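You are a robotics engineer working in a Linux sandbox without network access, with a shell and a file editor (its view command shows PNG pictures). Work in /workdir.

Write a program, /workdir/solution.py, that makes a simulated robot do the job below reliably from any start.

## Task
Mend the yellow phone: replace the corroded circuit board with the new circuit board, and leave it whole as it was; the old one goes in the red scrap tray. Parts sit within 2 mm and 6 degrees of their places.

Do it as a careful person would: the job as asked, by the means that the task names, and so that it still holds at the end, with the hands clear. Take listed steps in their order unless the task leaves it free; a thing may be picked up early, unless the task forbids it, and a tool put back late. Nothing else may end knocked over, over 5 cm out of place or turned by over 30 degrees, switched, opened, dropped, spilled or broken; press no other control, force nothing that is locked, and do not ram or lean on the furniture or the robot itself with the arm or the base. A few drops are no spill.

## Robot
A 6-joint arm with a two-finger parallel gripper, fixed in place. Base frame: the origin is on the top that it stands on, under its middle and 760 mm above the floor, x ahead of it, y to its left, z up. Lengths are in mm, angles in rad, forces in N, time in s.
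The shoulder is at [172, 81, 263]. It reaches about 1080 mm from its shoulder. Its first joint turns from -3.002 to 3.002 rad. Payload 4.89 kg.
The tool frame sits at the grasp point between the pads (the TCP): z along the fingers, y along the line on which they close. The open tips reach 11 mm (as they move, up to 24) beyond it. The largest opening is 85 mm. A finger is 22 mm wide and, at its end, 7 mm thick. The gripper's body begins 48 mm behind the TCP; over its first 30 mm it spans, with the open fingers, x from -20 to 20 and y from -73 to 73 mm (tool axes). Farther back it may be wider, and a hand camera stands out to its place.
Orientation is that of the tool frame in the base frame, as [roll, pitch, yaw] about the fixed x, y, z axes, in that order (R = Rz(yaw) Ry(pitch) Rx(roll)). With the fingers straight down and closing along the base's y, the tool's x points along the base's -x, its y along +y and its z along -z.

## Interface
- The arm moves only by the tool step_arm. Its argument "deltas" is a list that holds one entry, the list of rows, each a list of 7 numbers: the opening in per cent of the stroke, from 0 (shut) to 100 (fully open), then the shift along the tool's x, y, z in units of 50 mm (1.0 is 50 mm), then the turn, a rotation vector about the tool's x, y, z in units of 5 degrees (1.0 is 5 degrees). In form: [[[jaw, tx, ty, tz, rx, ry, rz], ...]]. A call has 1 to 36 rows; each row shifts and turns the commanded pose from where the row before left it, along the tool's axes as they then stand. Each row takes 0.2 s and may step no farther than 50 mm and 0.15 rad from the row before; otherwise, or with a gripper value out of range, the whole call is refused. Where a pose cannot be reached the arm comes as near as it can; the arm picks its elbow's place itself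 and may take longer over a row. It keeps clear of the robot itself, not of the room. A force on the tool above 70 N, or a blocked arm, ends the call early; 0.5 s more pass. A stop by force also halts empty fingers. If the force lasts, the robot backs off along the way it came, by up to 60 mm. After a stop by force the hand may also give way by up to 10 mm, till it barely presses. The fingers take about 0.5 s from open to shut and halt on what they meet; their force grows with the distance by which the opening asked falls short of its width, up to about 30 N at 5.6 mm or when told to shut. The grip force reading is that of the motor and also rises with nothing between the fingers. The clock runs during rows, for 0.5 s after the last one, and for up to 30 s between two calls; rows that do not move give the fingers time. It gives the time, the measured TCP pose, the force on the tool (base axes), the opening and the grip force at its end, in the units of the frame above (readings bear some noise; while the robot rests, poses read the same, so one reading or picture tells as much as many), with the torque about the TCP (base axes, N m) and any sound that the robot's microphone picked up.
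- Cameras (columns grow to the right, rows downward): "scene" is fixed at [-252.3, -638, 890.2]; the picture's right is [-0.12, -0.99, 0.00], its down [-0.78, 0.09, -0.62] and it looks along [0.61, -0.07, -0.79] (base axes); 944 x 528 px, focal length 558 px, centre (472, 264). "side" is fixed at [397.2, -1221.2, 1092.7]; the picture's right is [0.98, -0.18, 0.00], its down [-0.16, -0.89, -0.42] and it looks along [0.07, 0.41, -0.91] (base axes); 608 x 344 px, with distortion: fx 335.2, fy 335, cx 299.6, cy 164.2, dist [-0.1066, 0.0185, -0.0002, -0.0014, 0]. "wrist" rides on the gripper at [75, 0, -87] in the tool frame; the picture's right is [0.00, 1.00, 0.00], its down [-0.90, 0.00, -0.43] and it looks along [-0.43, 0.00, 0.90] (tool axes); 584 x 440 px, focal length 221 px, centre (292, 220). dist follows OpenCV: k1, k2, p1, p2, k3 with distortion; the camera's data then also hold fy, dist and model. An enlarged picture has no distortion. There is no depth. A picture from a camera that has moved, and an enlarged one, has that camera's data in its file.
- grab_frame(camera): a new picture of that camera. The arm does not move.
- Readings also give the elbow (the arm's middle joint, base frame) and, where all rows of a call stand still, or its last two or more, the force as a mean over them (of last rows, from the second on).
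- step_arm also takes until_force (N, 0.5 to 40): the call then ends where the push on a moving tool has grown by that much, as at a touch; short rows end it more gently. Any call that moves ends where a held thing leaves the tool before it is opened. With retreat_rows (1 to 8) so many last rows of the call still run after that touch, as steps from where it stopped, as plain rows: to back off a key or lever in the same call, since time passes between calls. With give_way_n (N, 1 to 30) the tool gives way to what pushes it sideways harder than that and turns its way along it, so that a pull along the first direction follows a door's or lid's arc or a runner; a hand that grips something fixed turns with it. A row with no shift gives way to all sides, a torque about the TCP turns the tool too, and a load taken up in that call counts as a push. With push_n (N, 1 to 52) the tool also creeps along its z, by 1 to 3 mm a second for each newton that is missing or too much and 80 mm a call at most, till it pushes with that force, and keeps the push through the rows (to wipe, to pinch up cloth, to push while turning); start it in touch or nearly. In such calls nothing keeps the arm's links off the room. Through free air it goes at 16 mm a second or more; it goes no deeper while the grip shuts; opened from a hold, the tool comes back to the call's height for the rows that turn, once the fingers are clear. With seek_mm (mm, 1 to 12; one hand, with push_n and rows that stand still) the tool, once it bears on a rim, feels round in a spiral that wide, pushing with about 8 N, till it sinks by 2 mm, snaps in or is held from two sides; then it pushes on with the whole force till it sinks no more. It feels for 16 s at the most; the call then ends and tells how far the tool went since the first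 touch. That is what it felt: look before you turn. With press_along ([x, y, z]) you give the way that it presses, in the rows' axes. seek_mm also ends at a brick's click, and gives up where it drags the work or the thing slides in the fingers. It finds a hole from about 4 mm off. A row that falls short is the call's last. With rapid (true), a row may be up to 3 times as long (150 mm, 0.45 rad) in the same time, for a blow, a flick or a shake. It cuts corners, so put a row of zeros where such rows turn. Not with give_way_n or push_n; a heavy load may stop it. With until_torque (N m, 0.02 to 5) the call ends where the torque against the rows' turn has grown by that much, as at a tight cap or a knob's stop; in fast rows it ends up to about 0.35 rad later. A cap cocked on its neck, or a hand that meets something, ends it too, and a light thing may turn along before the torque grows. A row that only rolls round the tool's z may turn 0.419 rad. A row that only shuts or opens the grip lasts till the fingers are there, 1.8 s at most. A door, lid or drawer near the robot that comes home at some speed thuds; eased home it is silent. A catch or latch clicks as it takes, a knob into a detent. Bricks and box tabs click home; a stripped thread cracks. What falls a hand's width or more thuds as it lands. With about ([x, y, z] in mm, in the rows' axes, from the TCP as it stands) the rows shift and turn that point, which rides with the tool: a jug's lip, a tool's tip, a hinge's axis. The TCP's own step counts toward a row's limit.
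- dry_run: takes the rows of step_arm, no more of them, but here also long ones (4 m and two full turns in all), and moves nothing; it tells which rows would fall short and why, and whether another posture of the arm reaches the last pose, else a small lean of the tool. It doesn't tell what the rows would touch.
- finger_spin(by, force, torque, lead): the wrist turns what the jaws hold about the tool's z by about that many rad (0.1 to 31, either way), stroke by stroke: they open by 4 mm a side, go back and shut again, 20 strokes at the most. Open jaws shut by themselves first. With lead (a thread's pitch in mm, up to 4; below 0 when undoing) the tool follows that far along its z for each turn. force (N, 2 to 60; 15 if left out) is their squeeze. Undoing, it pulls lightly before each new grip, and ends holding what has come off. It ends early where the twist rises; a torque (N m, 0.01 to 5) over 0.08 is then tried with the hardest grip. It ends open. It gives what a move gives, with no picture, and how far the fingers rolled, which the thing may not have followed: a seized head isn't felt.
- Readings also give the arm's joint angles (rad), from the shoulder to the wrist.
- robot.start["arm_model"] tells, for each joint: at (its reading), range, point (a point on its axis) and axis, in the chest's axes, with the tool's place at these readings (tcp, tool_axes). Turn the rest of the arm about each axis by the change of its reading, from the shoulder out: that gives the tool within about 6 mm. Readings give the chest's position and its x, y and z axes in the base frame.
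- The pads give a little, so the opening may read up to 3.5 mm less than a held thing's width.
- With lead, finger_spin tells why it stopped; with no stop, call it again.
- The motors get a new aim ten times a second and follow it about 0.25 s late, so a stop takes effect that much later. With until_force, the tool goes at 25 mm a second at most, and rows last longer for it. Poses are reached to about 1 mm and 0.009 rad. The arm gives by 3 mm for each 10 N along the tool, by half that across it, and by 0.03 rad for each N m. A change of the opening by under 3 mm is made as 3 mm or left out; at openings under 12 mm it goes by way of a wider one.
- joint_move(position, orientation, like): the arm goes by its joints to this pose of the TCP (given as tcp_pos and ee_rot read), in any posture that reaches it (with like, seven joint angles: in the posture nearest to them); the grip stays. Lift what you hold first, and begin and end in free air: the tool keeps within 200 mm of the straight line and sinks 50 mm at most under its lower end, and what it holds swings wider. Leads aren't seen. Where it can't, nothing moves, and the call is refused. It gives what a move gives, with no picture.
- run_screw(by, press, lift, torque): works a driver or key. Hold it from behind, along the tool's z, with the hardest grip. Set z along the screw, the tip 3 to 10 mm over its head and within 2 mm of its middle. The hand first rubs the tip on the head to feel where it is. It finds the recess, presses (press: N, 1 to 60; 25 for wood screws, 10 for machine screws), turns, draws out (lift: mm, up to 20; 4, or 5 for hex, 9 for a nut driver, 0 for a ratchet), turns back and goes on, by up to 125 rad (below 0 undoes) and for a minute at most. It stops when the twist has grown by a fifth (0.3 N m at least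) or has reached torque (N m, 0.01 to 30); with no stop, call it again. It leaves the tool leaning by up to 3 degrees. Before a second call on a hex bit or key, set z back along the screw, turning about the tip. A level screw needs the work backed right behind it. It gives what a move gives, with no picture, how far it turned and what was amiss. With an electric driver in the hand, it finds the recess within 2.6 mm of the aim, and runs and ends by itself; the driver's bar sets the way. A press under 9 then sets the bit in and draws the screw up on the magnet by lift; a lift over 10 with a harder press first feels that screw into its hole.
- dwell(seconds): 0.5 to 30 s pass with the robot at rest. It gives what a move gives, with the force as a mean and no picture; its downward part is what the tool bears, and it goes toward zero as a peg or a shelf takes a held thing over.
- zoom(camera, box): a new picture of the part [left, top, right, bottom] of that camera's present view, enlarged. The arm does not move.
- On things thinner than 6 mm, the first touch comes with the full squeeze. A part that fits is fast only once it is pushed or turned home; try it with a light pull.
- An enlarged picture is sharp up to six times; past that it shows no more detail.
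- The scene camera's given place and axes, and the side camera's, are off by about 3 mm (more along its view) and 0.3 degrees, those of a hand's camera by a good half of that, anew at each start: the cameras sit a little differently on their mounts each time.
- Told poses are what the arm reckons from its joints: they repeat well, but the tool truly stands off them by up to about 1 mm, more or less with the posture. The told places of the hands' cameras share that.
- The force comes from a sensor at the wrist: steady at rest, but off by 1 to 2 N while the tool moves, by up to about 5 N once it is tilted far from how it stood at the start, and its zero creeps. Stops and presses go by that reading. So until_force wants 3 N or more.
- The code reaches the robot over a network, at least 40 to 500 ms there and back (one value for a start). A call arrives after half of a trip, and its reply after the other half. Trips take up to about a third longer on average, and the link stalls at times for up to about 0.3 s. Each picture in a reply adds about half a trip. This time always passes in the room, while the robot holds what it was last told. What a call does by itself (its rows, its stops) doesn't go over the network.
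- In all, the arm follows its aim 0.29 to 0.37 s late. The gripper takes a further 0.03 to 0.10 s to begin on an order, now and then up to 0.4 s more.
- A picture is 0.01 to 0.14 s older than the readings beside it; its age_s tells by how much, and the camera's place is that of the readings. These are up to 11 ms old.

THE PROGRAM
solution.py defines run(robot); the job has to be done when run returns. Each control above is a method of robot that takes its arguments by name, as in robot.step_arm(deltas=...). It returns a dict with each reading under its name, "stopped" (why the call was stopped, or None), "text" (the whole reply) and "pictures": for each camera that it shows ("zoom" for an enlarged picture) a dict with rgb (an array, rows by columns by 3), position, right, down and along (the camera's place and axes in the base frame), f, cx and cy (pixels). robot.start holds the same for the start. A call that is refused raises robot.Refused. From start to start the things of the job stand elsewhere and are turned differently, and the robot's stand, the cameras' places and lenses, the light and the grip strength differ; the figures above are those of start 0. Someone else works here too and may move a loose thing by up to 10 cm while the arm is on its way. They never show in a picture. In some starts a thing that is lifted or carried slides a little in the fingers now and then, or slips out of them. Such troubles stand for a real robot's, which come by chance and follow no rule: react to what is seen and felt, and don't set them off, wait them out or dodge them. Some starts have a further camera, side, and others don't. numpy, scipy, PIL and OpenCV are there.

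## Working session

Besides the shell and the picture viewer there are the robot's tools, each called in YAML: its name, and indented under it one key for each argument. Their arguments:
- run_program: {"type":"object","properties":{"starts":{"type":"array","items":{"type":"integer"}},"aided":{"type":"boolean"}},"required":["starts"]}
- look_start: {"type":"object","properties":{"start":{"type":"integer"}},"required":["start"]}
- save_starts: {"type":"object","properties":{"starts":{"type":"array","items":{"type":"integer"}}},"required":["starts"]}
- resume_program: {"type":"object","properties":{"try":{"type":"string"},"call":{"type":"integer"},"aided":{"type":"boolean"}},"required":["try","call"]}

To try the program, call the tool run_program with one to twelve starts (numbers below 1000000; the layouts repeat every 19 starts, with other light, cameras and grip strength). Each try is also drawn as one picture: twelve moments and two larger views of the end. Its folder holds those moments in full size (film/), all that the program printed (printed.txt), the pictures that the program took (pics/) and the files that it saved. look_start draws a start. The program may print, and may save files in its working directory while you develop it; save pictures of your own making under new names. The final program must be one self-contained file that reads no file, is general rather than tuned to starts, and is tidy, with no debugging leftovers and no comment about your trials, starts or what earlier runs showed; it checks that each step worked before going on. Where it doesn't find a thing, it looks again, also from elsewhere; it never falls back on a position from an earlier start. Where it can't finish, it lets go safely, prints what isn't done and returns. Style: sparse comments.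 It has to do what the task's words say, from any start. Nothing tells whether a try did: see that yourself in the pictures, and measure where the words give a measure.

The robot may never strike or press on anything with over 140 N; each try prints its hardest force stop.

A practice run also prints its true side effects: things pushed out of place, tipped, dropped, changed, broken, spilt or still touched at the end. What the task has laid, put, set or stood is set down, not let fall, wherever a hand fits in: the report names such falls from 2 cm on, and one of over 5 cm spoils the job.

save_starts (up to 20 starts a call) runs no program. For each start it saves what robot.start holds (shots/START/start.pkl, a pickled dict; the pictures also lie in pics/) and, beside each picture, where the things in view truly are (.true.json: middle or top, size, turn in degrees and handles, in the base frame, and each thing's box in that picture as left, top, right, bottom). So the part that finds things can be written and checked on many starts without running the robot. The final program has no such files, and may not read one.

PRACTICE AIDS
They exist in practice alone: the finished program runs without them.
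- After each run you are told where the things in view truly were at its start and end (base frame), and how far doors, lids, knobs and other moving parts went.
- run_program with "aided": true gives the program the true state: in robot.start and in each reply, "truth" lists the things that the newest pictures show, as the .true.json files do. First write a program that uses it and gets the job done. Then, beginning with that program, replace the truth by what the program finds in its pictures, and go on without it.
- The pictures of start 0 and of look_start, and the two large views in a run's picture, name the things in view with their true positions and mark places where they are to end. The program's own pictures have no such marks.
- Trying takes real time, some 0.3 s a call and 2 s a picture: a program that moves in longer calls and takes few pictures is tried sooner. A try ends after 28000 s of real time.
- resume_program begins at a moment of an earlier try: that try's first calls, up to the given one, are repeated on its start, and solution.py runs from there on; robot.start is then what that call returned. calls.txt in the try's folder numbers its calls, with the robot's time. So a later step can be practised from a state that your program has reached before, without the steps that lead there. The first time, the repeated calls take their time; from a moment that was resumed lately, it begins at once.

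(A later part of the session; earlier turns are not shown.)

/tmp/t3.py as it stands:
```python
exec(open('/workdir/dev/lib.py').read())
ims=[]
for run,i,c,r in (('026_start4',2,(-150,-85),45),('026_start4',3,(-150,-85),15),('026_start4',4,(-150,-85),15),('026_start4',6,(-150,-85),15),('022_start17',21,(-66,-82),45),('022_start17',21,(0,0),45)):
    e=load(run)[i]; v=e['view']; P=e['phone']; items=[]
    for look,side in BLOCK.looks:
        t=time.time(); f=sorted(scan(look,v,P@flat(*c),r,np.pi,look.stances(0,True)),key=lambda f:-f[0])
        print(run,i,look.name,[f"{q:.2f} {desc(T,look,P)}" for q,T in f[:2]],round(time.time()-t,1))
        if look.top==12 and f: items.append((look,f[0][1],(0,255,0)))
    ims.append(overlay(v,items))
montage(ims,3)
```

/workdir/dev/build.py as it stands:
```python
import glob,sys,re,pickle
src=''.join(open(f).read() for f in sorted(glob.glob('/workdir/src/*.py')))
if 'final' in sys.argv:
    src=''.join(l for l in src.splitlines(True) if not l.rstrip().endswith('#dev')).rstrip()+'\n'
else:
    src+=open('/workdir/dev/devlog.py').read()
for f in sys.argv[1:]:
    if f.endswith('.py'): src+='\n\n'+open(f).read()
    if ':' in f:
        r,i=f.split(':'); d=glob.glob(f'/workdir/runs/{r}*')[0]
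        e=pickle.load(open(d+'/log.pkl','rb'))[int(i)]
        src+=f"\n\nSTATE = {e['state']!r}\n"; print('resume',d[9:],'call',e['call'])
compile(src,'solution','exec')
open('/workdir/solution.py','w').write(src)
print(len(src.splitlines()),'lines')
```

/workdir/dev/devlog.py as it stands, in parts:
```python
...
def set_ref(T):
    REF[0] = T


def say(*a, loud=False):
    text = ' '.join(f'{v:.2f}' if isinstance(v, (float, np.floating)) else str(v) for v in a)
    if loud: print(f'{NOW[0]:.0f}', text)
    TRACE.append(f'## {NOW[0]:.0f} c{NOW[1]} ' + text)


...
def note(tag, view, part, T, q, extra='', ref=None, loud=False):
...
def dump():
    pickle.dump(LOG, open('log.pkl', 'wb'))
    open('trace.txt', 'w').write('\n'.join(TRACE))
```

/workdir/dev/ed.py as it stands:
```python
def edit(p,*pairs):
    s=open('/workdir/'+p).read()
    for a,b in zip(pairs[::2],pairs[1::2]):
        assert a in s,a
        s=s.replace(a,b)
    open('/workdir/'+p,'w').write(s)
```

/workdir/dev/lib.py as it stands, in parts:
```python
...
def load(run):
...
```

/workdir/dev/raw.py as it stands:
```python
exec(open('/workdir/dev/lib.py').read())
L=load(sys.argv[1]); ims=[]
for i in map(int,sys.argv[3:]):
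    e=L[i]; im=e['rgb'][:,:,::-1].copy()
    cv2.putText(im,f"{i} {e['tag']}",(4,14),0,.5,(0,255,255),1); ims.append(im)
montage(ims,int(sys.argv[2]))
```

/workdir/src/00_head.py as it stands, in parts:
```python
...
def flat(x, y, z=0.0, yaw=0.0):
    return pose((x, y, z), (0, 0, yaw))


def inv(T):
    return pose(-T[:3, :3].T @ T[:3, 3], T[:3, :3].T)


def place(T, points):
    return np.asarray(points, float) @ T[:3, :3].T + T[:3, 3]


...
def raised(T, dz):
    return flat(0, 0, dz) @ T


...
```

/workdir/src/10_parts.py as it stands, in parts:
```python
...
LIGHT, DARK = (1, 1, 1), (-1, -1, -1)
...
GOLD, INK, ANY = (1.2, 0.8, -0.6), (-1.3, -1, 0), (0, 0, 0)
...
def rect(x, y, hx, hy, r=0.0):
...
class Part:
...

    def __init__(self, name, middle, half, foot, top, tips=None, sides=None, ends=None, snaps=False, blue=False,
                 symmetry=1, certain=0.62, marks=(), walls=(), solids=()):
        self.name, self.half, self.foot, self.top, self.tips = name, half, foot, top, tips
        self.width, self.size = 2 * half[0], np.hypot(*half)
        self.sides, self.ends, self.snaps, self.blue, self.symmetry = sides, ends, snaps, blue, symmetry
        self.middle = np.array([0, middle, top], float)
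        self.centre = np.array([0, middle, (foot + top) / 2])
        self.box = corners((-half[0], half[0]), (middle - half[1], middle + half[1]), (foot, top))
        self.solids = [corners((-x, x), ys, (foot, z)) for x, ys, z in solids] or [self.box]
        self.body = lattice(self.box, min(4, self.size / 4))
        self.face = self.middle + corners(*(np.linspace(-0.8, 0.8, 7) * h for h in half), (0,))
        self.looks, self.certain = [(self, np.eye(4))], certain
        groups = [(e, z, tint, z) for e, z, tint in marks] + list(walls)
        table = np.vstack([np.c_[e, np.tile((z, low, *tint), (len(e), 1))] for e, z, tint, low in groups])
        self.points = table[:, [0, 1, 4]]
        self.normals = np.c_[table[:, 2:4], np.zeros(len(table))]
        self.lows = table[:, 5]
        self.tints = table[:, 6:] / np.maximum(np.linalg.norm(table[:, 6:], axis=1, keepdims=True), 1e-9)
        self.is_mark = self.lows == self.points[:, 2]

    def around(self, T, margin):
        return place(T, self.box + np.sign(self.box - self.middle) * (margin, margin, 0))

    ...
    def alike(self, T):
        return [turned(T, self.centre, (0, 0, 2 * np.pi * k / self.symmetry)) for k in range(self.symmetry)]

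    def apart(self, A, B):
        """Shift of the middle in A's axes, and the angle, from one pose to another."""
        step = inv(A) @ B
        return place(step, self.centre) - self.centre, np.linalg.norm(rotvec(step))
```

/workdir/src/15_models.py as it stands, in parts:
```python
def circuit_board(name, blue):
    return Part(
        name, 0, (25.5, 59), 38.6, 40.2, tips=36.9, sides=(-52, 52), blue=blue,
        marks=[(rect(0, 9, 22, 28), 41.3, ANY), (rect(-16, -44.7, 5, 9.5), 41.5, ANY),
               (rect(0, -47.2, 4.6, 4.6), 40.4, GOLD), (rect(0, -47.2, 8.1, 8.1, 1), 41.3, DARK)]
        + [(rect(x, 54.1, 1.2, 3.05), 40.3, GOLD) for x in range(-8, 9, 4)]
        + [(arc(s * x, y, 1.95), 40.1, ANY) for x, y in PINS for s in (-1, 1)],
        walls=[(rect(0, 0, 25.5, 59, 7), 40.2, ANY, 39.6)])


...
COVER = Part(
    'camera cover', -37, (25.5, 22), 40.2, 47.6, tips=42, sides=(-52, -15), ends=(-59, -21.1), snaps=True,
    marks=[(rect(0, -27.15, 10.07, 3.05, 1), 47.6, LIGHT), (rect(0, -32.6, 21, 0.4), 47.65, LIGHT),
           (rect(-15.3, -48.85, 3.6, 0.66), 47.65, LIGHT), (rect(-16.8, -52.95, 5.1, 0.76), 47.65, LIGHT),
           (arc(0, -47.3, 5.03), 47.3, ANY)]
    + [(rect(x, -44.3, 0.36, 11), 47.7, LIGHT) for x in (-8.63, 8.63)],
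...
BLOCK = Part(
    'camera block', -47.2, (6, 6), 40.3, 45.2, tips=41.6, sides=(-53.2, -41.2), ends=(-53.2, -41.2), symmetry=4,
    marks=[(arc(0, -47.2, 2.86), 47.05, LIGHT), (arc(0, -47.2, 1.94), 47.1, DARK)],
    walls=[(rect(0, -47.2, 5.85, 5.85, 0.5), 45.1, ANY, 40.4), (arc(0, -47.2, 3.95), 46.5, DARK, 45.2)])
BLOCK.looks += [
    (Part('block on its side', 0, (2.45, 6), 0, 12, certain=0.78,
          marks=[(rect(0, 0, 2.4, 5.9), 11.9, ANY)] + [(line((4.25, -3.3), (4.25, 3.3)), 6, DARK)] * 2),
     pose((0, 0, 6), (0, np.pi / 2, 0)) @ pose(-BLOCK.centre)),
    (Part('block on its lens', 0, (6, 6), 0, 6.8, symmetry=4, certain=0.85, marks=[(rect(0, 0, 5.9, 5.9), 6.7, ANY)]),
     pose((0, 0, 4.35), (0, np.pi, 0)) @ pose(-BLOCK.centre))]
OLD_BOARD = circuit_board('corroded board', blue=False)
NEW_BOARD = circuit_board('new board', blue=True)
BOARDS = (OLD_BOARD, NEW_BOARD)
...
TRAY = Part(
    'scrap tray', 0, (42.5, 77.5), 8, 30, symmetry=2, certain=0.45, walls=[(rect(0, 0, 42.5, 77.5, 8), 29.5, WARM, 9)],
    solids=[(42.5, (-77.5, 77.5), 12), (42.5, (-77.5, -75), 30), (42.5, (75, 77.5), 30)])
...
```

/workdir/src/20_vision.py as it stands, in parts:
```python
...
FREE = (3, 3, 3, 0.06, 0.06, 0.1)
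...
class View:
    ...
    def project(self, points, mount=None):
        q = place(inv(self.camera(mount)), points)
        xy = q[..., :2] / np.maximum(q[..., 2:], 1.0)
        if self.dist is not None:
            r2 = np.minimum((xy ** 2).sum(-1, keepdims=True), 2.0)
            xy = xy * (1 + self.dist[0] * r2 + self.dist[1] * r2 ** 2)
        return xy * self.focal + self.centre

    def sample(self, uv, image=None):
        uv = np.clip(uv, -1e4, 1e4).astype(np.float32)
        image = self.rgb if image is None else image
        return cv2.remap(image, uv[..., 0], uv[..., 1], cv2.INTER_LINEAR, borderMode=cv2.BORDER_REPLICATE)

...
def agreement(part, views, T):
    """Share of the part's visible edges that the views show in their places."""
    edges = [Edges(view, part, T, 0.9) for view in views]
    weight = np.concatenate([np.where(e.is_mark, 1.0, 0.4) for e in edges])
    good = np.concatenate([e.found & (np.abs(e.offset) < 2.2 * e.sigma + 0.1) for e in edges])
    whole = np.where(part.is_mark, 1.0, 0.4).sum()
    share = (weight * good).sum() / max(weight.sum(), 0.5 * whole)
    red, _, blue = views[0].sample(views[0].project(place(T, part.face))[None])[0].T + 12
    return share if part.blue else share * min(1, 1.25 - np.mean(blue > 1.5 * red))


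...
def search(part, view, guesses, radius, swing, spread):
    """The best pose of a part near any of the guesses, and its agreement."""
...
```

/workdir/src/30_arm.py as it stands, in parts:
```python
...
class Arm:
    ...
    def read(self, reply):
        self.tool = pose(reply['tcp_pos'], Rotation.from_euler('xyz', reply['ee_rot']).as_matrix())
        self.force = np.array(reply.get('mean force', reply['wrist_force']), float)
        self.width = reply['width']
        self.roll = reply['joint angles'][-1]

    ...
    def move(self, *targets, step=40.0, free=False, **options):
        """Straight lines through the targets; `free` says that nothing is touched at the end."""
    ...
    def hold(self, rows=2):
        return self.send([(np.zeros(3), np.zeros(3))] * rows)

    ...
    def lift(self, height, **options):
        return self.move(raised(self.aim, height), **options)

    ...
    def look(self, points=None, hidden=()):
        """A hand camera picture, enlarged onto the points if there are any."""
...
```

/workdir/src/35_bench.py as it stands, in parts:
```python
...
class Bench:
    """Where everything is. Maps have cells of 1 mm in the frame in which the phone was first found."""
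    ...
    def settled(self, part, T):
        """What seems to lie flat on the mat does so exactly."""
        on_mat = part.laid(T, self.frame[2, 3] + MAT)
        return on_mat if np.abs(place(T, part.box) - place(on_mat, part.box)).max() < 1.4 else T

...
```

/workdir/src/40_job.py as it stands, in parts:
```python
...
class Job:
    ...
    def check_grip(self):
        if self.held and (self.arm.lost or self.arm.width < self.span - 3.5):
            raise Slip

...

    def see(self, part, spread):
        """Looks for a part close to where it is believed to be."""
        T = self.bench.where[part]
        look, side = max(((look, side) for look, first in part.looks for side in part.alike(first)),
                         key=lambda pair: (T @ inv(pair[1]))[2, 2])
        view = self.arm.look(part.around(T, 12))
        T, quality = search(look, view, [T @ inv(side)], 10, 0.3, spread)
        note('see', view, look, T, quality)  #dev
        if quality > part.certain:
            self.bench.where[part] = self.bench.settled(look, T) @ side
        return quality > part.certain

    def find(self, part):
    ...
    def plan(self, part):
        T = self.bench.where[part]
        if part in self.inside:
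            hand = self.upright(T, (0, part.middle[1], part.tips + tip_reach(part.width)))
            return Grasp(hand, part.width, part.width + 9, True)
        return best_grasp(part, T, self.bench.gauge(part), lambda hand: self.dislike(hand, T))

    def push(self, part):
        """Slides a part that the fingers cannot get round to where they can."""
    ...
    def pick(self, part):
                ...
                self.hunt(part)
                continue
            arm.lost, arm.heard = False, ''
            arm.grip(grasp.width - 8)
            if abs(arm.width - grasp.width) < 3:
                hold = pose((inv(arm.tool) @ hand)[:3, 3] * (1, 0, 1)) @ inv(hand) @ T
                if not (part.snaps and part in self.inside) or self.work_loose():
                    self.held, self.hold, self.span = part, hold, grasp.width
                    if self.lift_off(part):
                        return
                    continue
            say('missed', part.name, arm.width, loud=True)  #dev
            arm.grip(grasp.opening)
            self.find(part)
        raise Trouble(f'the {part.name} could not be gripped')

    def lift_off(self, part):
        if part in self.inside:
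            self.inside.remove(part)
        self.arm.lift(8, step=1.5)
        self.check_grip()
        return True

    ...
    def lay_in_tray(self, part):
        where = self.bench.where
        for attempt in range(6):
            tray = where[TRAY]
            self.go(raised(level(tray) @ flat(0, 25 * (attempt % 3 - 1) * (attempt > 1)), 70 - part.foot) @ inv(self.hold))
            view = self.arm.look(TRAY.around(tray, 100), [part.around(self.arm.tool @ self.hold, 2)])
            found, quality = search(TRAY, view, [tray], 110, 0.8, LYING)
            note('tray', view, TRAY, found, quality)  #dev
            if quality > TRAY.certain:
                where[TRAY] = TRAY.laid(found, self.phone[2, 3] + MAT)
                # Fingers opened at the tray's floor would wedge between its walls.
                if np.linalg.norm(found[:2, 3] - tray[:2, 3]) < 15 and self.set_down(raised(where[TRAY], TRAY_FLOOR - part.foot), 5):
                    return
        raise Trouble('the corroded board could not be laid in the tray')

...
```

View /tmp/m.png

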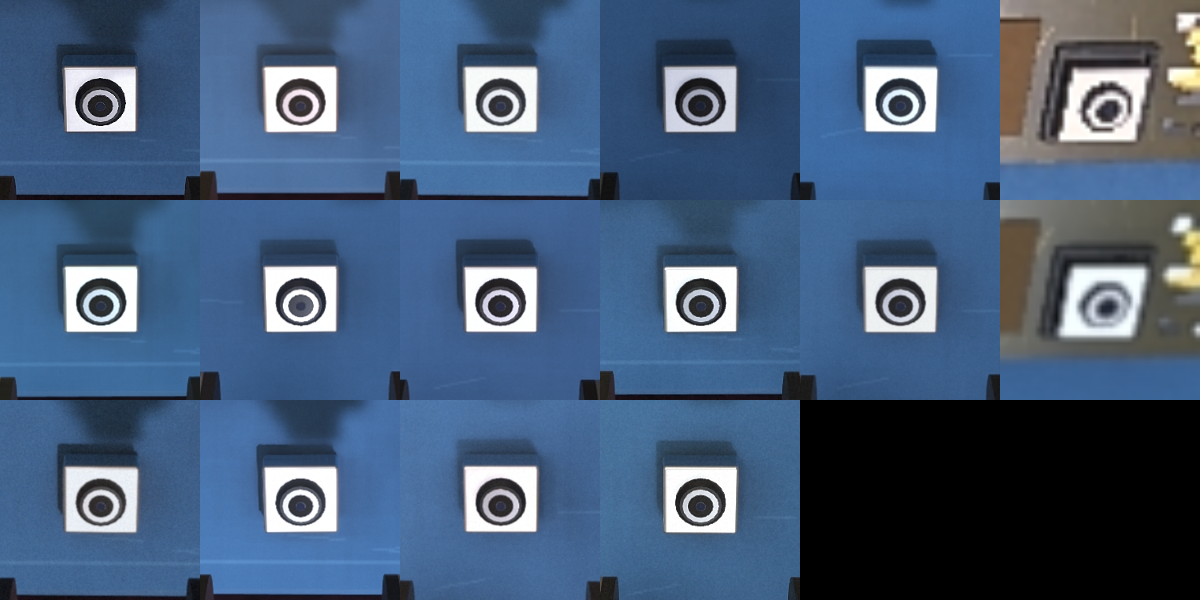

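```bash
cd /workdir && python - <<'E'
exec(open('dev/ed.py').read())
edit('src/10_parts.py',
"snaps=False, blue=False,\n","snaps=False, colour=None,\n",
"self.sides, self.ends, self.snaps, self.blue, self.symmetry = sides, ends, snaps, blue, symmetry","self.sides, self.ends, self.snaps, self.colour, self.symmetry = sides, ends, snaps, colour, symmetry")
edit('src/15_models.py',
"def circuit_board(name, blue):","def circuit_board(name, colour):","blue=blue,","colour=colour,",
"blue=False)","None)","blue=True)","'blue')",
"certain=0.78,\n          marks=[(rect(0, 0, 2.4, 5.9), 11.9, ANY)]","colour='white', certain=0.72,\n          marks=[(rect(0, 0, 2.3, 5.8), 11.9, LIGHT)]",
"symmetry=4, certain=0.85, marks=[(rect(0, 0, 5.9, 5.9), 6.7, ANY)]),","colour='white', symmetry=4, certain=0.8,\n          marks=[(rect(0, 0, 5.8, 5.8), 6.7, LIGHT)]),")
edit('src/20_vision.py',
"""    red, _, blue = views[0].sample(views[0].project(place(T, part.face))[None])[0].T + 12
    return share if part.blue else share * min(1, 1.25 - np.mean(blue > 1.5 * red))
""","""    face = views[0].sample(views[0].project(place(T, part.face))[None])[0] + 12
    odd = face.min(1) < 150 if part.colour == 'white' else face[:, 2] > 1.5 * face[:, 0]
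    return share if part.colour == 'blue' else share * min(1, 1.25 - odd.mean())
""")
E
grep -n "\.blue" src/*.py | head; python /tmp/t3.py
```

```text
src/35_bench.py:37:        self.blue = np.zeros(self.x.shape, bool)
src/35_bench.py:42:        self.blue |= cv2.morphologyEx((hues(image)[1] & seen).astype(np.uint8), cv2.MORPH_CLOSE, np.ones((7, 7), np.uint8)) > 0
src/35_bench.py:43:        within, around = (cv2.boxFilter(self.blue.astype(np.float32), -1, (MAT_SIZE[0] + k, MAT_SIZE[1] + k), normalize=False,
src/35_bench.py:80:        free = self.blue & (self.relief(solids) == MAT)
026_start4 2 camera block ['0.48 [-136.58 -124.6    43.  ] rot [ -5.5  -6.5 -34.7]', '0.48 [-105.22  -49.08   45.21] rot [-0.2 -0.2 -0.1]'] 0.2
026_start4 2 block on its side ['1.00 [-149.51  -86.2    21.32] rot [-5.4  1.1 90.1]', '0.91 [-144.86  -85.12   43.46] rot [-7.6  9.2 89.9]'] 0.4
026_start4 2 block on its lens ['0.37 [-144.61  -88.79   48.33] rot [ -2.3 -23.2   1.3]', '0.34 [-150.25  -82.93   17.44] rot [-0.1  0.6  0.6]'] 0.2
026_start4 3 camera block ['0.29 [-151.69  -82.86   14.11] rot [-3.9 -4.8 25.2]', '0.22 [-147.74  -82.57   13.6 ] rot [  9.5  -6.3 -10.7]'] 0.1
026_start4 3 block on its side ['0.69 [-149.86  -87.71   16.97] rot [  0.5  -0.2 -89.6]', '0.53 [-148.93  -74.48   48.21] rot [ 15.   15.5 -89.1]'] 0.2
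026_start4 3 block on its lens ['0.38 [-149.98  -84.61   16.17] rot [ 1.  -3.9  1.6]', '0.33 [-149.05  -75.75   45.49] rot [ 0.2 -3.1  1.5]'] 0.1
026_start4 4 camera block ['0.21 [-147.13  -85.94   11.97] rot [ 13.1   9.2 -31. ]', '0.19 [-151.3   -86.02   14.71] rot [10.5 -3.  40.3]'] 0.1
026_start4 4 block on its side ['1.00 [-148.38  -86.56   17.31] rot [-1.4 -2.2 90. ]', '0.72 [-160.89  -86.51   46.15] rot [ 5.3 21.2 90.5]'] 0.2
026_start4 4 block on its lens ['0.36 [-148.42  -82.98   17.53] rot [ 2.  -0.2  0.2]', '0.35 [-160.55  -90.96   45.5 ] rot [-1.2 17.4 -0.4]'] 0.1
026_start4 6 camera block ['0.19 [-146.76  -84.89   14.1 ] rot [-11.1  -5.  -36.7]', '0.19 [-147.65  -96.56   40.59] rot [-22.6  -6.4 -42.3]'] 0.1
026_start4 6 block on its side ['1.00 [-149.69  -84.91   16.87] rot [ 7.4 -6.9 90. ]', '0.54 [-152.87  -84.97   16.93] rot [10.6 -3.5 92.1]'] 0.2
026_start4 6 block on its lens ['0.38 [-149.72  -87.8    15.64] rot [-0.9 -0.2 -0.2]', '0.36 [-149.69  -85.58   15.33] rot [-0.8  1.1  0.3]'] 0.1
022_start17 21 camera block ['0.48 [-98.12 -43.4   42.4 ] rot [ 3.1  6.4 -0.1]', '0.38 [ -35.73 -115.77   43.51] rot [ 12.3  -0.5 -41.9]'] 0.1
022_start17 21 block on its side ['1.00 [-67.75 -80.79  22.45] rot [-3.2  1.6 -0.1]', '1.00 [-67.75 -75.1   48.06] rot [   3.8   16.3 -178.8]'] 0.2
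022_start17 21 block on its lens ['0.15 [-105.3   -44.39   45.36] rot [0.4 0.4 1.3]', '0.12 [ -36.49 -109.53   17.09] rot [9.9 5.7 1.7]'] 0.1
022_start17 21 camera block ['0.49 [21.99 24.43 15.79] rot [ 2.2 -0.8 14.9]', '0.49 [-15.95   6.17  44.22] rot [-13.    1.8   8.4]'] 0.1
022_start17 21 block on its side ['0.22 [25.25 38.68 48.72] rot [  0.2 -11.6  -0.3]', '0.15 [31.56 30.8  20.52] rot [  0.2 -13.4   0.1]'] 0.2
022_start17 21 block on its lens ['0.37 [14.57 30.33 45.56] rot [-0.5  2.   0.3]', '0.27 [ 12.59 -39.47  44.5 ] rot [ 1.  -1.5  7.7]'] 0.1
```

```bash
cd /workdir && grep -n -i "cover" runs/022_start13/trace.txt | head -20; echo; awk 'NR>=95 && NR<=125' runs/022_start13/trace.txt | cut -c1-200; ls runs/022_start13 runs/022_start13/film
```

```text
67:## 80 c56 [14] locate camera cover [  0.1 -37.2  47.5] r[0. 0. 0.] 0.99 
74:## 87 c61 spot camera cover 98.00 -52.00 24.00
76:## 88 c63 [15] in hand camera cover [-0.3 -0.2 -0.3] r[-0.1 -0.1 -0.3] 1.00 
78:## 92 c64 set down camera cover 4.90
79:## 92 c64 spot camera cover -82.00 96.00 10.00
82:## 94 c67 [16] in hand camera cover [ 0.  -0.1 -0.1] r[ 0.1 -0.  -0. ] 0.97 
85:## 99 c69 set down camera cover -0.08

111.4 c79 [ 97.81 -59.53  40.93] [3.142, -0.002, 1.569] F[0.0, 0.7, 2.4] M[-0.07, 0.0, 0.0] w3.6 g0.1    |J[-0.319, 0.761, 0.0, 1.637, 2.398, 1.569, 1.253]
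113.0 c80 [ 97.91 -59.63  39.83] [3.142, -0.002, 1.569] F[-0.2, -0.7, 0.3] M[0.1, -0.04, 0.0] w20.8 g0.1    |J[-0.319, 0.763, 0.0, 1.637, 2.4, 1.569, 1.253]
113.9 c81 [ 97.4  -58.84  75.53] [3.14, -0.002, 1.569] F[-0.3, -0.1, 0.1] M[0.01, -0.04, -0.01] w20.8 g0.0    |J[-0.319, 0.702, 0.0, 1.632, 2.334, 1.569, 1.253]
115.0 c82 [ 97.6  -58.84  75.53] [3.142, -0.002, 1.569] F[0.0, 0.0, 0.1] M[0.0, -0.01, -0.01] w20.8 g0.1    |J[-0.319, 0.702, 0.0, 1.632, 2.334, 1.569, 1.253]
## 115 c83 [20] locate camera block [ 98.4 -64.   13.6] r[ 5.7 -0.4 -0.4] 1.00 
117.7 c84 [ 98.21 -59.63  40.43] [-3.141, -0.001, 1.56] F[-0.8, 0.0, 0.5] M[-0.01, -0.12, -0.01] w20.8 g0.1 {'until_force': 6}   |J[-0.319, 0.763, 0.0, 1.635, 2.396, 1.569, 1.262]
119.2 c85 [ 98.51 -59.43  41.03] [-3.141, -0.001, 1.56] F[-0.9, 0.1, 2.7] M[-0.03, -0.01, 0.01] w0.0 g24.8    |J[-0.319, 0.761, 0.0, 1.635, 2.396, 1.569, 1.262]
120.7 c86 [ 98.51 -59.43  39.93] [-3.141, -0.001, 1.56] F[-0.3, -0.2, -0.2] M[0.0, -0.05, 0.01] w20.8 g0.0    |J[-0.319, 0.763, 0.0, 1.635, 2.398, 1.569, 1.262]
121.7 c87 [ 98.31 -59.53  75.93] [-3.141, -0.001, 1.56] F[-0.2, 0.4, -0.2] M[-0.08, -0.03, 0.0] w20.8 g0.0    |J[-0.319, 0.702, 0.0, 1.628, 2.332, 1.569, 1.262]
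122.8 c88 [ 98.51 -59.53  75.63] [-3.141, -0.001, 1.56] F[-0.2, 0.4, -0.2] M[-0.08, -0.03, -0.02] w20.8 g0.1    |J[-0.319, 0.703, 0.0, 1.628, 2.33, 1.569, 1.262]
## 123 c89 [21] locate camera block [ 98.5 -64.   13.6] r[ 5.7 -0.5  0.9] 1.00 
125.5 c90 [ 98.7  -59.33  41.33] [3.142, -0.002, 1.578] F[-0.3, 0.0, 0.4] M[0.0, -0.05, 0.01] w20.8 g0.0 {'until_force': 6}   |J[-0.319, 0.761, 0.0, 1.634, 2.395, 1.569, 1.244]
127.0 c91 [ 98.7  -59.33  41.23] [3.141, -0.002, 1.587] F[0.0, -0.2, 0.2] M[0.0, 0.0, 0.01] w4.0 g0.0    |J[-0.319, 0.761, 0.0, 1.634, 2.395, 1.569, 1.236]
128.5 c92 [ 98.7  -59.33  41.13] [3.141, -0.002, 1.587] F[-0.3, 0.1, 0.0] M[-0.02, -0.05, 0.01] w20.8 g0.0    |J[-0.319, 0.763, 0.0, 1.634, 2.395, 1.569, 1.236]
129.4 c93 [ 98.61 -59.53  76.43] [3.141, -0.002, 1.587] F[-0.6, 0.5, -0.5] M[-0.08, -0.1, -0.01] w20.8 g0.0    |J[-0.319, 0.702, 0.0, 1.627, 2.328, 1.569, 1.236]
130.6 c94 [ 98.81 -59.63  76.43] [3.141, -0.002, 1.587] F[-0.5, 0.4, -0.6] M[-0.08, -0.07, 0.0] w20.8 g0.0    |J[-0.319, 0.703, 0.0, 1.627, 2.328, 1.569, 1.236]
## 131 c95 [22] locate camera block [ 98.7 -63.8  13.6] r[ 5.7 -0.4 -0.2] 1.00 
133.2 c96 [ 98.91 -59.43  40.03] [-3.14, -0.002, 1.569] F[0.4, 0.2, 0.0] M[-0.04, 0.07, 0.01] w20.8 g0.0 {'until_force': 6}   |J[-0.319, 0.764, 0.0, 1.632, 2.395, 1.569, 1.253]
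134.8 c97 [ 99.21 -59.53  40.73] [3.142, 0.0, 1.56] F[0.9, -0.3, 2.6] M[-0.04, 0.01, 0.01] w3.6 g0.1    |J[-0.319, 0.763, 0.0, 1.632, 2.395, 1.571, 1.262]
136.3 c98 [ 98.71 -59.43  40.13] [3.142, -0.002, 1.56] F[-0.1, -0.1, -0.7] M[0.01, -0.01, 0.01] w20.8 g0.1    |J[-0.319, 0.763, 0.0, 1.634, 2.396, 1.571, 1.262]
137.2 c99 [ 98.61 -59.43  75.63] [3.142, -0.002, 1.56] F[-0.3, 0.3, 0.0] M[-0.06, -0.05, 0.0] w20.8 g0.1    |J[-0.319, 0.703, 0.0, 1.627, 2.33, 1.569, 1.262]
138.3 c100 [ 98.81 -59.53  75.63] [3.142, -0.002, 1.56] F[-0.5, 0.3, -0.1] M[-0.05, -0.07, -0.02] w20.8 g0.0    |J[-0.319, 0.705, 0.0, 1.627, 2.33, 1.571, 1.262]
## 138 c101 [23] locate camera block [ 98.5 -63.8  13.7] r[ 5.7 -0.4  0.2] 1.00 
141.0 c102 [ 99.11 -59.43  41.03] [3.141, 0.0, 1.569] F[0.2, 0.8, 0.1] M[-0.13, 0.03, 0.01] w20.8 g0.1 {'until_force': 6}   |J[-0.319, 0.763, 0.0, 1.634, 2.395, 1.571, 1.253]
142.5 c103 [ 99.11 -59.43  41.03] [3.141, 0.0, 1.569] F[0.1, 0.8, 0.7] M[-0.13, 0.02, 0.0] w3.6 g0.0    |J[-0.319, 0.763, 0.0, 1.634, 2.395, 1.571, 1.253]
144.5 c104 [ 99.11 -59.43  41.03] [3.141, 0.0, 1.569] F[-0.1, -0.3, 0.8] M[0.04, 0.0, -0.01] w20.4 g0.1    |J[-0.319, 0.763, 0.0, 1.634, 2.395, 1.571, 1.253]
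## 144 c105 [24] end None  0.00 
runs/022_start13:
calls.txt
film
film.png
log.pkl
pics
printed.txt
solution.py
trace.txt

runs/022_start13/film:
00_0s.png
01_14s.png
02_28s.png
03_40s.png
04_51s.png
05_62s.png
06_81s.png
07_92s.png
08_105s.png
09_118s.png
10_133s.png
11_146s.png
```

```bash
cd /workdir && awk 'NR>=60 && NR<=80' runs/022_start13/trace.txt | cut -c1-170; echo; grep -n -B8 -A12 "locate camera cover" runs/015_start4/trace.txt | head -40 | cut -c1-170; echo; grep -A7 "locate camera cover" runs/022_start14/trace.txt | head -9 | cut -c1-170;  python dev/raw.py 022_start13 2 14 15
```

```text
## 71 c50 [13] in hand loudspeaker [ 0.5 -0.   0.9] r[ 0.1 -0.  -0.1] 0.99 
73.3 c51 [97.85 89.07 32.23] [3.138, 0.0, 1.571] F[-0.4, 0.4, 0.0] M[-0.06, -0.05, 0.0] w50.8 g34.7 {'until_force': 5}   |J[-0.098, 0.775, 0.0, 1.642, 2.421, 1.571, 1.473
75.2 c52 [98.05 88.87 29.43] [3.14, 0.0, 1.571] F[-0.2, -0.1, 0.7] M[0.0, -0.01, 0.01] w50.8 g34.4 {'until_force': 4.0} stopped in row 6: the force on the tool changed by
## 75 c52 set down loudspeaker -0.32
76.7 c53 [98.05 88.97 29.43] [3.133, 0.007, 1.571] F[-0.8, -0.2, 0.3] M[0.02, -0.1, 0.0] w55.2 g0.0    |J[-0.096, 0.778, 0.0, 1.648, 2.435, 1.576, 1.475]
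77.8 c54 [97.84 89.27 71.13] [3.133, 0.005, 1.571] F[-0.3, 0.0, 0.1] M[0.0, -0.04, -0.02] w55.2 g0.0    |J[-0.096, 0.705, 0.0, 1.642, 2.358, 1.576, 1.475]
79.6 c55 [ -0.35 -37.27  71.23] [3.138, -0.002, 1.571] F[-0.9, 0.7, 0.4] M[-0.09, -0.11, -0.01] w60.1 g0.1    |J[-0.337, 0.545, 0.0, 1.955, 2.505, 1.569, 1.234]
## 80 c56 [14] locate camera cover [  0.1 -37.2  47.5] r[0. 0. 0.] 0.99 
81.1 c57 [ -0.35 -36.97  62.73] [3.138, 0.0, 1.571] F[-0.8, 0.1, -0.5] M[-0.01, -0.11, 0.0] w60.1 g0.0 {'until_force': 6}   |J[-0.337, 0.562, 0.0, 1.957, 2.522, 1.569, 1.
83.2 c58 [ -0.35 -36.97  62.83] [3.138, 0.0, 1.562] F[-0.8, 0.0, -0.1] M[0.0, -0.12, 0.0] w51.2 g33.5   pop |J[-0.337, 0.562, 0.0, 1.957, 2.522, 1.569, 1.243]
84.2 c59 [ -0.35 -36.77  65.83] [3.138, 0.0, 1.562] F[0.1, 0.1, -0.8] M[-0.04, 0.0, 0.0] w51.2 g34.0    |J[-0.337, 0.557, 0.0, 1.957, 2.515, 1.569, 1.243]
## 84 c59 pull 0 3.00 -0.47 pop
85.1 c60 [ -0.35 -36.77  65.83] [3.138, 0.0, 1.562] F[0.0, 0.2, -0.7] M[-0.04, 0.01, -0.01] w51.2 g34.4    |J[-0.337, 0.557, 0.0, 1.957, 2.515, 1.569, 1.243]
87.0 c61 [ -0.05 -36.97  72.93] [3.138, 0.0, 1.562] F[-0.9, -0.4, -0.3] M[0.05, -0.13, -0.02] w51.2 g34.1    |J[-0.337, 0.543, 0.0, 1.953, 2.498, 1.569, 1.243]
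## 87 c61 spot camera cover 98.00 -52.00 24.00
88.5 c62 [ 96.69 -51.94  74.13] [3.138, 0.0, 1.562] F[-0.2, 0.3, 0.4] M[-0.05, -0.03, 0.0] w51.2 g33.9    |J[-0.309, 0.7, 0.0, 1.641, 2.344, 1.569, 1.269]
## 88 c63 [15] in hand camera cover [-0.3 -0.2 -0.3] r[-0.1 -0.1 -0.3] 1.00 
91.5 c64 [ 97.19 -52.14  35.93] [3.138, 0.0, 1.562] F[-0.4, -0.7, 0.9] M[0.1, -0.06, -0.01] w51.2 g34.1 {'until_force': 5} stopped in row 9: the force on the tool changed
## 92 c64 set down camera cover 4.90
## 92 c64 spot camera cover -82.00 96.00 10.00
92.4 c65 [ 97.09 -52.14  74.73] [3.138, 0.0, 1.562] F[-0.2, 0.0, -1.0] M[-0.01, -0.04, -0.01] w51.2 g34.6    |J[-0.309, 0.7, 0.0, 1.639, 2.34, 1.569, 1.269]

59-78.1 c49 [99.81 74.36 74.03] [-3.138, -0.003, 1.562] F[-0.1, -0.5, 0.0] M[0.06, 0.0, 0.0] w50.7 g34.3    |J[-0.12, 0.705, 0.0, 1.625, 2.328, 1.567, 1.459]
60-## 78 c50 [13] in hand loudspeaker [-0.  -0.1 -0.1] r[ 0.5 -0.  -0.3] 1.00 
61-81.2 c51 [100.21  74.46  32.83] [-3.135, 0.01, 1.571] F[0.1, -0.6, -0.1] M[0.08, 0.02, 0.0] w50.7 g33.5 {'until_force': 5}   |J[-0.115, 0.777, 0.0, 1.628, 2.4, 1.581, 
62-83.0 c52 [100.21  74.16  30.73] [-3.135, 0.01, 1.571] F[0.0, -0.5, 0.7] M[0.02, -0.02, 0.01] w50.7 g34.2 {'until_force': 4.0} stopped in row 5: the force on the tool c
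63-## 83 c52 set down loudspeaker 0.43
64-84.6 c53 [100.21  74.16  30.63] [-3.135, 0.01, 1.571] F[0.2, -0.6, 0.3] M[0.07, 0.03, 0.01] w55.2 g0.0    |J[-0.115, 0.782, 0.0, 1.628, 2.405, 1.581, 1.456]
65-85.9 c54 [99.81 74.26 70.93] [-3.136, 0.01, 1.571] F[0.2, 0.0, 0.0] M[0.0, 0.02, -0.01] w55.2 g0.1    |J[-0.115, 0.712, 0.0, 1.623, 2.33, 1.581, 1.456]
66-87.7 c55 [ -0.16 -36.86  71.53] [3.14, 0.003, 1.571] F[0.2, -0.3, 0.3] M[0.04, 0.04, 0.0] w60.0 g0.0    |J[-0.333, 0.546, 0.0, 1.95, 2.498, 1.574, 1.237]
67:## 88 c56 [14] locate camera cover [ -0.2 -37.3  47.7] r[ 0.1 -0.2 -0. ] 0.99 
68-89.6 c57 [ -0.86 -36.96  61.83] [3.141, 0.005, 1.571] F[-0.1, 0.0, 0.5] M[0.0, -0.02, 0.01] w60.0 g0.0 {'until_force': 6}   |J[-0.333, 0.564, 0.0, 1.953, 2.52, 1.576, 
69-91.9 c58 [ -0.56 -37.06  62.13] [3.141, 0.005, 1.571] F[-0.1, -0.2, 0.5] M[0.02, -0.01, 0.0] w50.7 g34.5   pop |J[-0.333, 0.564, 0.0, 1.953, 2.52, 1.574, 1.237]
70-92.9 c59 [ -0.96 -37.06  65.23] [3.141, 0.005, 1.571] F[0.2, -0.3, -0.5] M[0.04, 0.01, 0.0] w50.7 g34.9    |J[-0.333, 0.559, 0.0, 1.953, 2.513, 1.574, 1.237]
71-## 93 c59 pull 0 3.10 -0.95 pop
72-94.0 c60 [ -0.96 -37.16  65.33] [3.141, 0.005, 1.571] F[0.1, 0.0, -0.3] M[-0.01, 0.0, 0.0] w50.7 g34.2    |J[-0.333, 0.559, 0.0, 1.953, 2.513, 1.574, 1.237]
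73-96.1 c61 [ -0.56 -37.26  72.93] [3.141, 0.005, 1.571] F[0.1, -0.5, -0.4] M[0.04, 0.0, 0.01] w50.7 g34.7    |J[-0.333, 0.543, 0.0, 1.95, 2.494, 1.574, 1.237]
74-## 96 c61 spot camera cover 94.00 -62.00 18.00
75-97.7 c62 [ 92.87 -62.15  73.13] [-3.136, 0.005, 1.571] F[-0.6, -0.1, -0.1] M[0.0, -0.09, 0.01] w50.7 g34.5    |J[-0.323, 0.7, 0.0, 1.639, 2.337, 1.578, 1.248]
76-## 98 c63 [15] in hand camera cover [-0.3 -0.1 -0.3] r[-0.1 -0.1  0.1] 0.98 
77-101.0 c64 [ 94.17 -63.05  35.93] [-3.136, 0.005, 1.571] F[0.2, -0.6, 0.5] M[0.05, -0.01, 0.02] w50.7 g34.2 {'until_force': 5} stopped in row 9: the force on the tool c
78-## 101 c64 set down camera cover 5.77
79-## 101 c64 spot camera cover -80.00 96.00 10.00

## 83 c56 [14] locate camera cover [  0.1 -36.9  47.7] r[-0.1 -0.2  0.1] 0.99 
85.1 c57 [  0.26 -36.83  62.76] [-3.138, 0.005, 2.358] F[-1.0, 0.5, 0.4] M[-0.06, -0.14, 0.01] w60.5 g0.1 {'until_force': 6}   |J[0.48, 0.438, 0.0, 2.199, 2.635, 1.576, 1
86.7 c58 [ -0.03 -36.83  63.76] [3.138, 0.002, 2.359] F[-0.7, -0.9, 3.5] M[-0.1, 0.06, 0.02] w50.7 g26.2   pop |J[0.478, 0.435, 0.0, 2.203, 2.641, 1.573, 1.26]
87.7 c59 [ -0.24 -36.76  65.66] [3.138, 0.0, 2.358] F[-0.4, 0.1, 0.3] M[-0.08, 0.0, 0.0] w50.7 g26.5    |J[0.476, 0.429, 0.0, 2.204, 2.637, 1.569, 1.26]
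## 88 c59 pull 0 1.90 -2.84 pop
88.6 c60 [ -0.24 -36.76  65.76] [3.138, 0.0, 2.358] F[-0.4, 0.4, 0.0] M[-0.1, -0.02, 0.0] w50.7 g25.7    |J[0.476, 0.429, 0.0, 2.203, 2.637, 1.571, 1.26]
90.6 c61 [ -0.1  -36.9   73.46] [3.138, 0.0, 2.358] F[-0.4, -0.2, -0.7] M[0.04, -0.06, -0.01] w50.7 g26.1    |J[0.476, 0.41, 0.0, 2.201, 2.613, 1.571, 1.26]
## 91 c61 spot camera cover 92.00 -62.00 18.00
--
```

View /tmp/m.png

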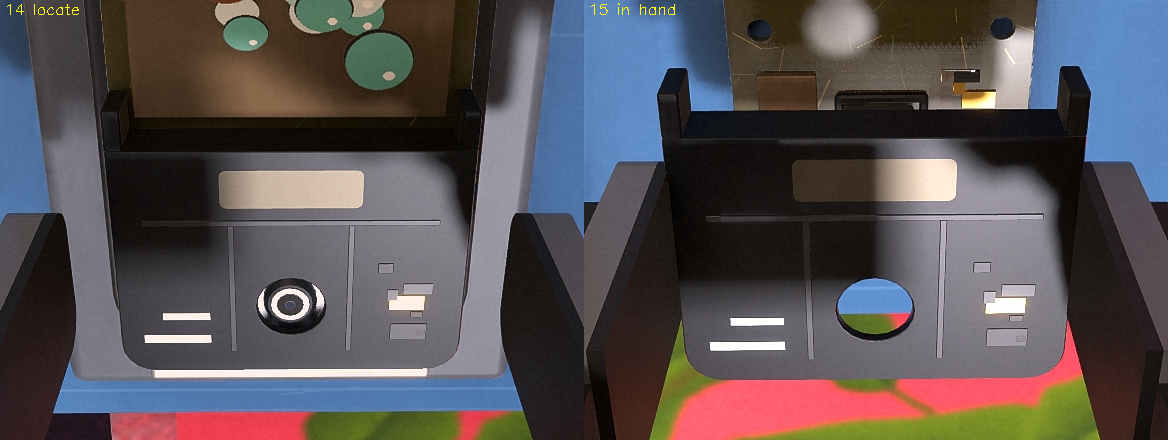

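```bash
cd /workdir && python - <<'E' > dev/x2.py
exec(open('/workdir/dev/lib.py').read())
e=load('022_start13')[14]
print(f"PH=np.array({e['phone'].tolist()}); MT=np.array({e['mount'].tolist()})")
print('''
def run(robot):
    robot.start['pictures'] = robot.grab_frame(camera='wrist')['pictures']
    job = Job(robot); arm = job.arm; arm.mount[:] = MT; arm.opening = 43; set_ref(PH)
    job.bench = Bench(PH, job.inside)
    def peek(tag):
        view = arm.look(OLD_BOARD.around(PH, 6), [COVER.around(raised(PH, arm.tool[2, 3] - PH[2, 3] - 62.7), 1)])
        T, q = search(OLD_BOARD, view, [PH, raised(PH, 5)], 10, 0.1, FREE)
        note(tag, view, OLD_BOARD, T, q, arm.force, loud=True)
    try:
        peek('pulled')
        arm.lift(2); peek('5mm')
        for k in range(5):
            arm.hold(5); peek('wait')
        arm.lift(6, step=1.5); peek('11mm')
        for k in range(3):
            arm.hold(5); peek('wait')
    finally:
        dump()
''')
E
python dev/build.py dev/x2.py
```

```text
1457 lines
```

resume_program:
  try: "runs/022_start13"
  call: 60

```text
start 13: the program ran to its end; ended at 103 s after 22 calls; force stops 0; side effects: fix cover is still touched; picture: runs/027_start13/film.png
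truly, at the start (base frame, mm): new circuit board middle [425.0, -20.0, 17.0], turned 180.0 degrees; phone shell middle [630.0, -20.0, 43.0], turned 180.0 degrees; red scrap tray top [830.0, -20.0, 12.0], turned 180.0 degrees; phone holder middle [630.0, -20.0, 26.0], turned 180.0 degrees; screw dish middle [325.0, -165.0, 7.0], turned 180.0 degrees; blue repair mat middle [630.0, -10.0, 8.0], turned 180.0 degrees; wallet flap middle [595.0, -389.0, 13.0], turned to 0.0 degrees (shut 178.0, open 0.0); temperature dial middle [222.0, -263.0, 30.0], turned to 0.0 degrees (shut 0.0, open 120.0); bit wallet middle [698.0, -395.0, 18.0], turned 177.0 degrees; warming plate middle [240.0, -380.0, 35.0], turned -178.0 degrees
truly, at the end (base frame, mm): new circuit board middle [425.0, -20.0, 17.0], turned 180.0 degrees; battery pack middle [728.0, 4.0, 11.0], turned 180.0 degrees; camera cover middle [630.0, -57.0, 55.0], turned 180.0 degrees; loudspeaker middle [728.0, 69.0, 12.0], turned -180.0 degrees; phone shell middle [528.0, -19.0, 15.0], turned 180.0 degrees; corroded circuit board middle [630.0, -20.0, 40.0], turned 180.0 degrees; red scrap tray top [830.0, -20.0, 12.0], turned 180.0 degrees; phone holder middle [630.0, -20.0, 26.0], turned -180.0 degrees; blue repair mat middle [630.0, -10.0, 8.0], turned -180.0 degrees; scrap tray middle [830.0, -20.0, 19.0], turned 180.0 degrees; screw dish middle [325.0, -165.0, 7.0], turned 180.0 degrees; wallet flap middle [595.0, -389.0, 13.0], turned to 0.0 degrees (shut 178.0, open 0.0); bit wallet middle [698.0, -395.0, 18.0], turned 177.0 degrees; opening strip middle [869.0, -329.0, 12.0], turned -175.0 degrees; tweezer leg middle [918.0, -339.0, 16.0], turned to -0.0 degrees (shut 0.0, open 3.0); pointed spudger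 middle [897.0, -380.0, 15.0], turned -171.0 degrees
truly, parts that move: wallet flap turns from 178 (shut) to 0 (open) degrees: 0 at the start, 0 to 0 on the way, 0 at the end; temperature dial turns from 0 (shut) to 120 (open) degrees: 0 at the start, 0 to 0 on the way, 0 at the end; tweezer leg turns from 0 (shut) to 3 (open) degrees: -0 at the start, -0 to -0 on the way, -0 at the end
0 [0] pulled corroded board [-0.  -0.4 42.8] r[ 0.5 -0.1 -0.2] 0.99 [ 0.04  0.39 -0.78]
86 [1] 5mm corroded board [-0.1 -0.1 44.9] r[ 0.7 -1.3 -0.3] 0.99 [-0.8  0.8 -0.8]
88 [2] wait corroded board [-0.1 -0.1 40.1] r[ 0.8  0.7 -0.4] 0.97 [-0.71  0.94 -0.86]
90 [3] wait corroded board [-0.1 -0.1 40.2] r[ 0.7  0.7 -0.3] 0.97 [-0.72  0.94 -0.67]
92 [4] wait corroded board [-0.1 -0.1 40.2] r[ 0.7  0.6 -0.4] 0.97 [-0.74  0.95 -0.66]
94 [5] wait corroded board [-0.2 -0.1 40.1] r[ 0.8  0.6 -0.4] 0.97 [-0.78  0.95 -0.67]
96 [6] wait corroded board [-0.2 -0.1 40.1] r[ 0.9  0.4 -0.4] 0.97 [-0.78  0.92 -0.65]
98 [7] 11mm corroded board [-0.2  0.  40.1] r[ 0.7  0.2 -0.3] 0.97 [0.1 0.6 0.3]
100 [8] wait corroded board [-0.2  0.  40.1] r[ 0.7  0.2 -0.3] 0.98 [0.23 0.33 0.07]
101 [9] wait corroded board [-0.2  0.  40.1] r[ 0.7  0.  -0.3] 0.98 [0.2  0.34 0.13]
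103 [10] wait corroded board [-0.2  0.1 40. ] r[ 0.6 -0.2 -0.4] 0.96 [0.24 0.34 0.1 ]
```

```bash
cd /workdir && python - <<'E'
exec(open('dev/ed.py').read())
edit('src/40_job.py',
'''    def see(self, part, spread):
        """Looks for a part close to where it is believed to be."""
        T = self.bench.where[part]
        look, side = max(((look, side) for look, first in part.looks for side in part.alike(first)),
                         key=lambda pair: (T @ inv(pair[1]))[2, 2])
        view = self.arm.look(part.around(T, 12))
        T, quality = search(look, view, [T @ inv(side)], 10, 0.3, spread)
        note('see', view, look, T, quality)  #dev
        if quality > part.certain:
            self.bench.where[part] = self.bench.settled(look, T) @ side
        return quality > part.certain
''','''    def look(self, points):
        return self.arm.look(points, [self.held.around(self.arm.tool @ self.hold, 1.5)] if self.held else ())

    def sight(self, part, spread):
        """The pose of a part that is close to where it is believed to be, else None."""
        T = self.bench.where[part]
        look, side = max(((look, side) for look, first in part.looks for side in part.alike(first)),
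                         key=lambda pair: (T @ inv(pair[1]))[2, 2])
        view = self.look(part.around(T, 12))
        T, quality = search(look, view, [T @ inv(side)], 10, 0.3, spread)
        note('see', view, look, T, quality)  #dev
        return self.bench.settled(look, T) @ side if quality > part.certain else None

    def see(self, part, spread):
        T = self.sight(part, spread)
        if T is not None:
            self.bench.where[part] = T
        return T is not None
''',
'''                    if self.lift_off(part):
                        return
                    continue
''','''                    return self.lift_off(part)
''',
'''        if part in self.inside:
            self.inside.remove(part)
        self.arm.lift(8, step=1.5)
        self.check_grip()
        return True
''','''        """Lifts the held part clear; a loose board that comes along with it is put back and eased off."""
        arm = self.arm
        if part in self.inside:
            self.inside.remove(part)
            if part in (COVER, BLOCK):
                board = self.inside[0]
                arm.lift(1 if part.snaps else 4, step=1.5)
                for twist in (0.015, -0.015) * 4:
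                    T = self.sight(board, FREE)
                    if T is None or board.apart(self.bench.where[board], T)[0][2] < 1.3:
                        break
                    say('CLING', loud=True)  #dev
                    arm.move(raised(arm.aim, -3.5) @ flat(0, 0, 0, twist), arm.aim, step=1.5)
        arm.lift(8, step=1.5)
        self.check_grip()
''',
'''            view = self.arm.look(TRAY.around(tray, 100), [part.around(self.arm.tool @ self.hold, 2)])
''','''            view = self.look(TRAY.around(tray, 100))
''')
E
python dev/build.py
```

```text
1449 lines
```

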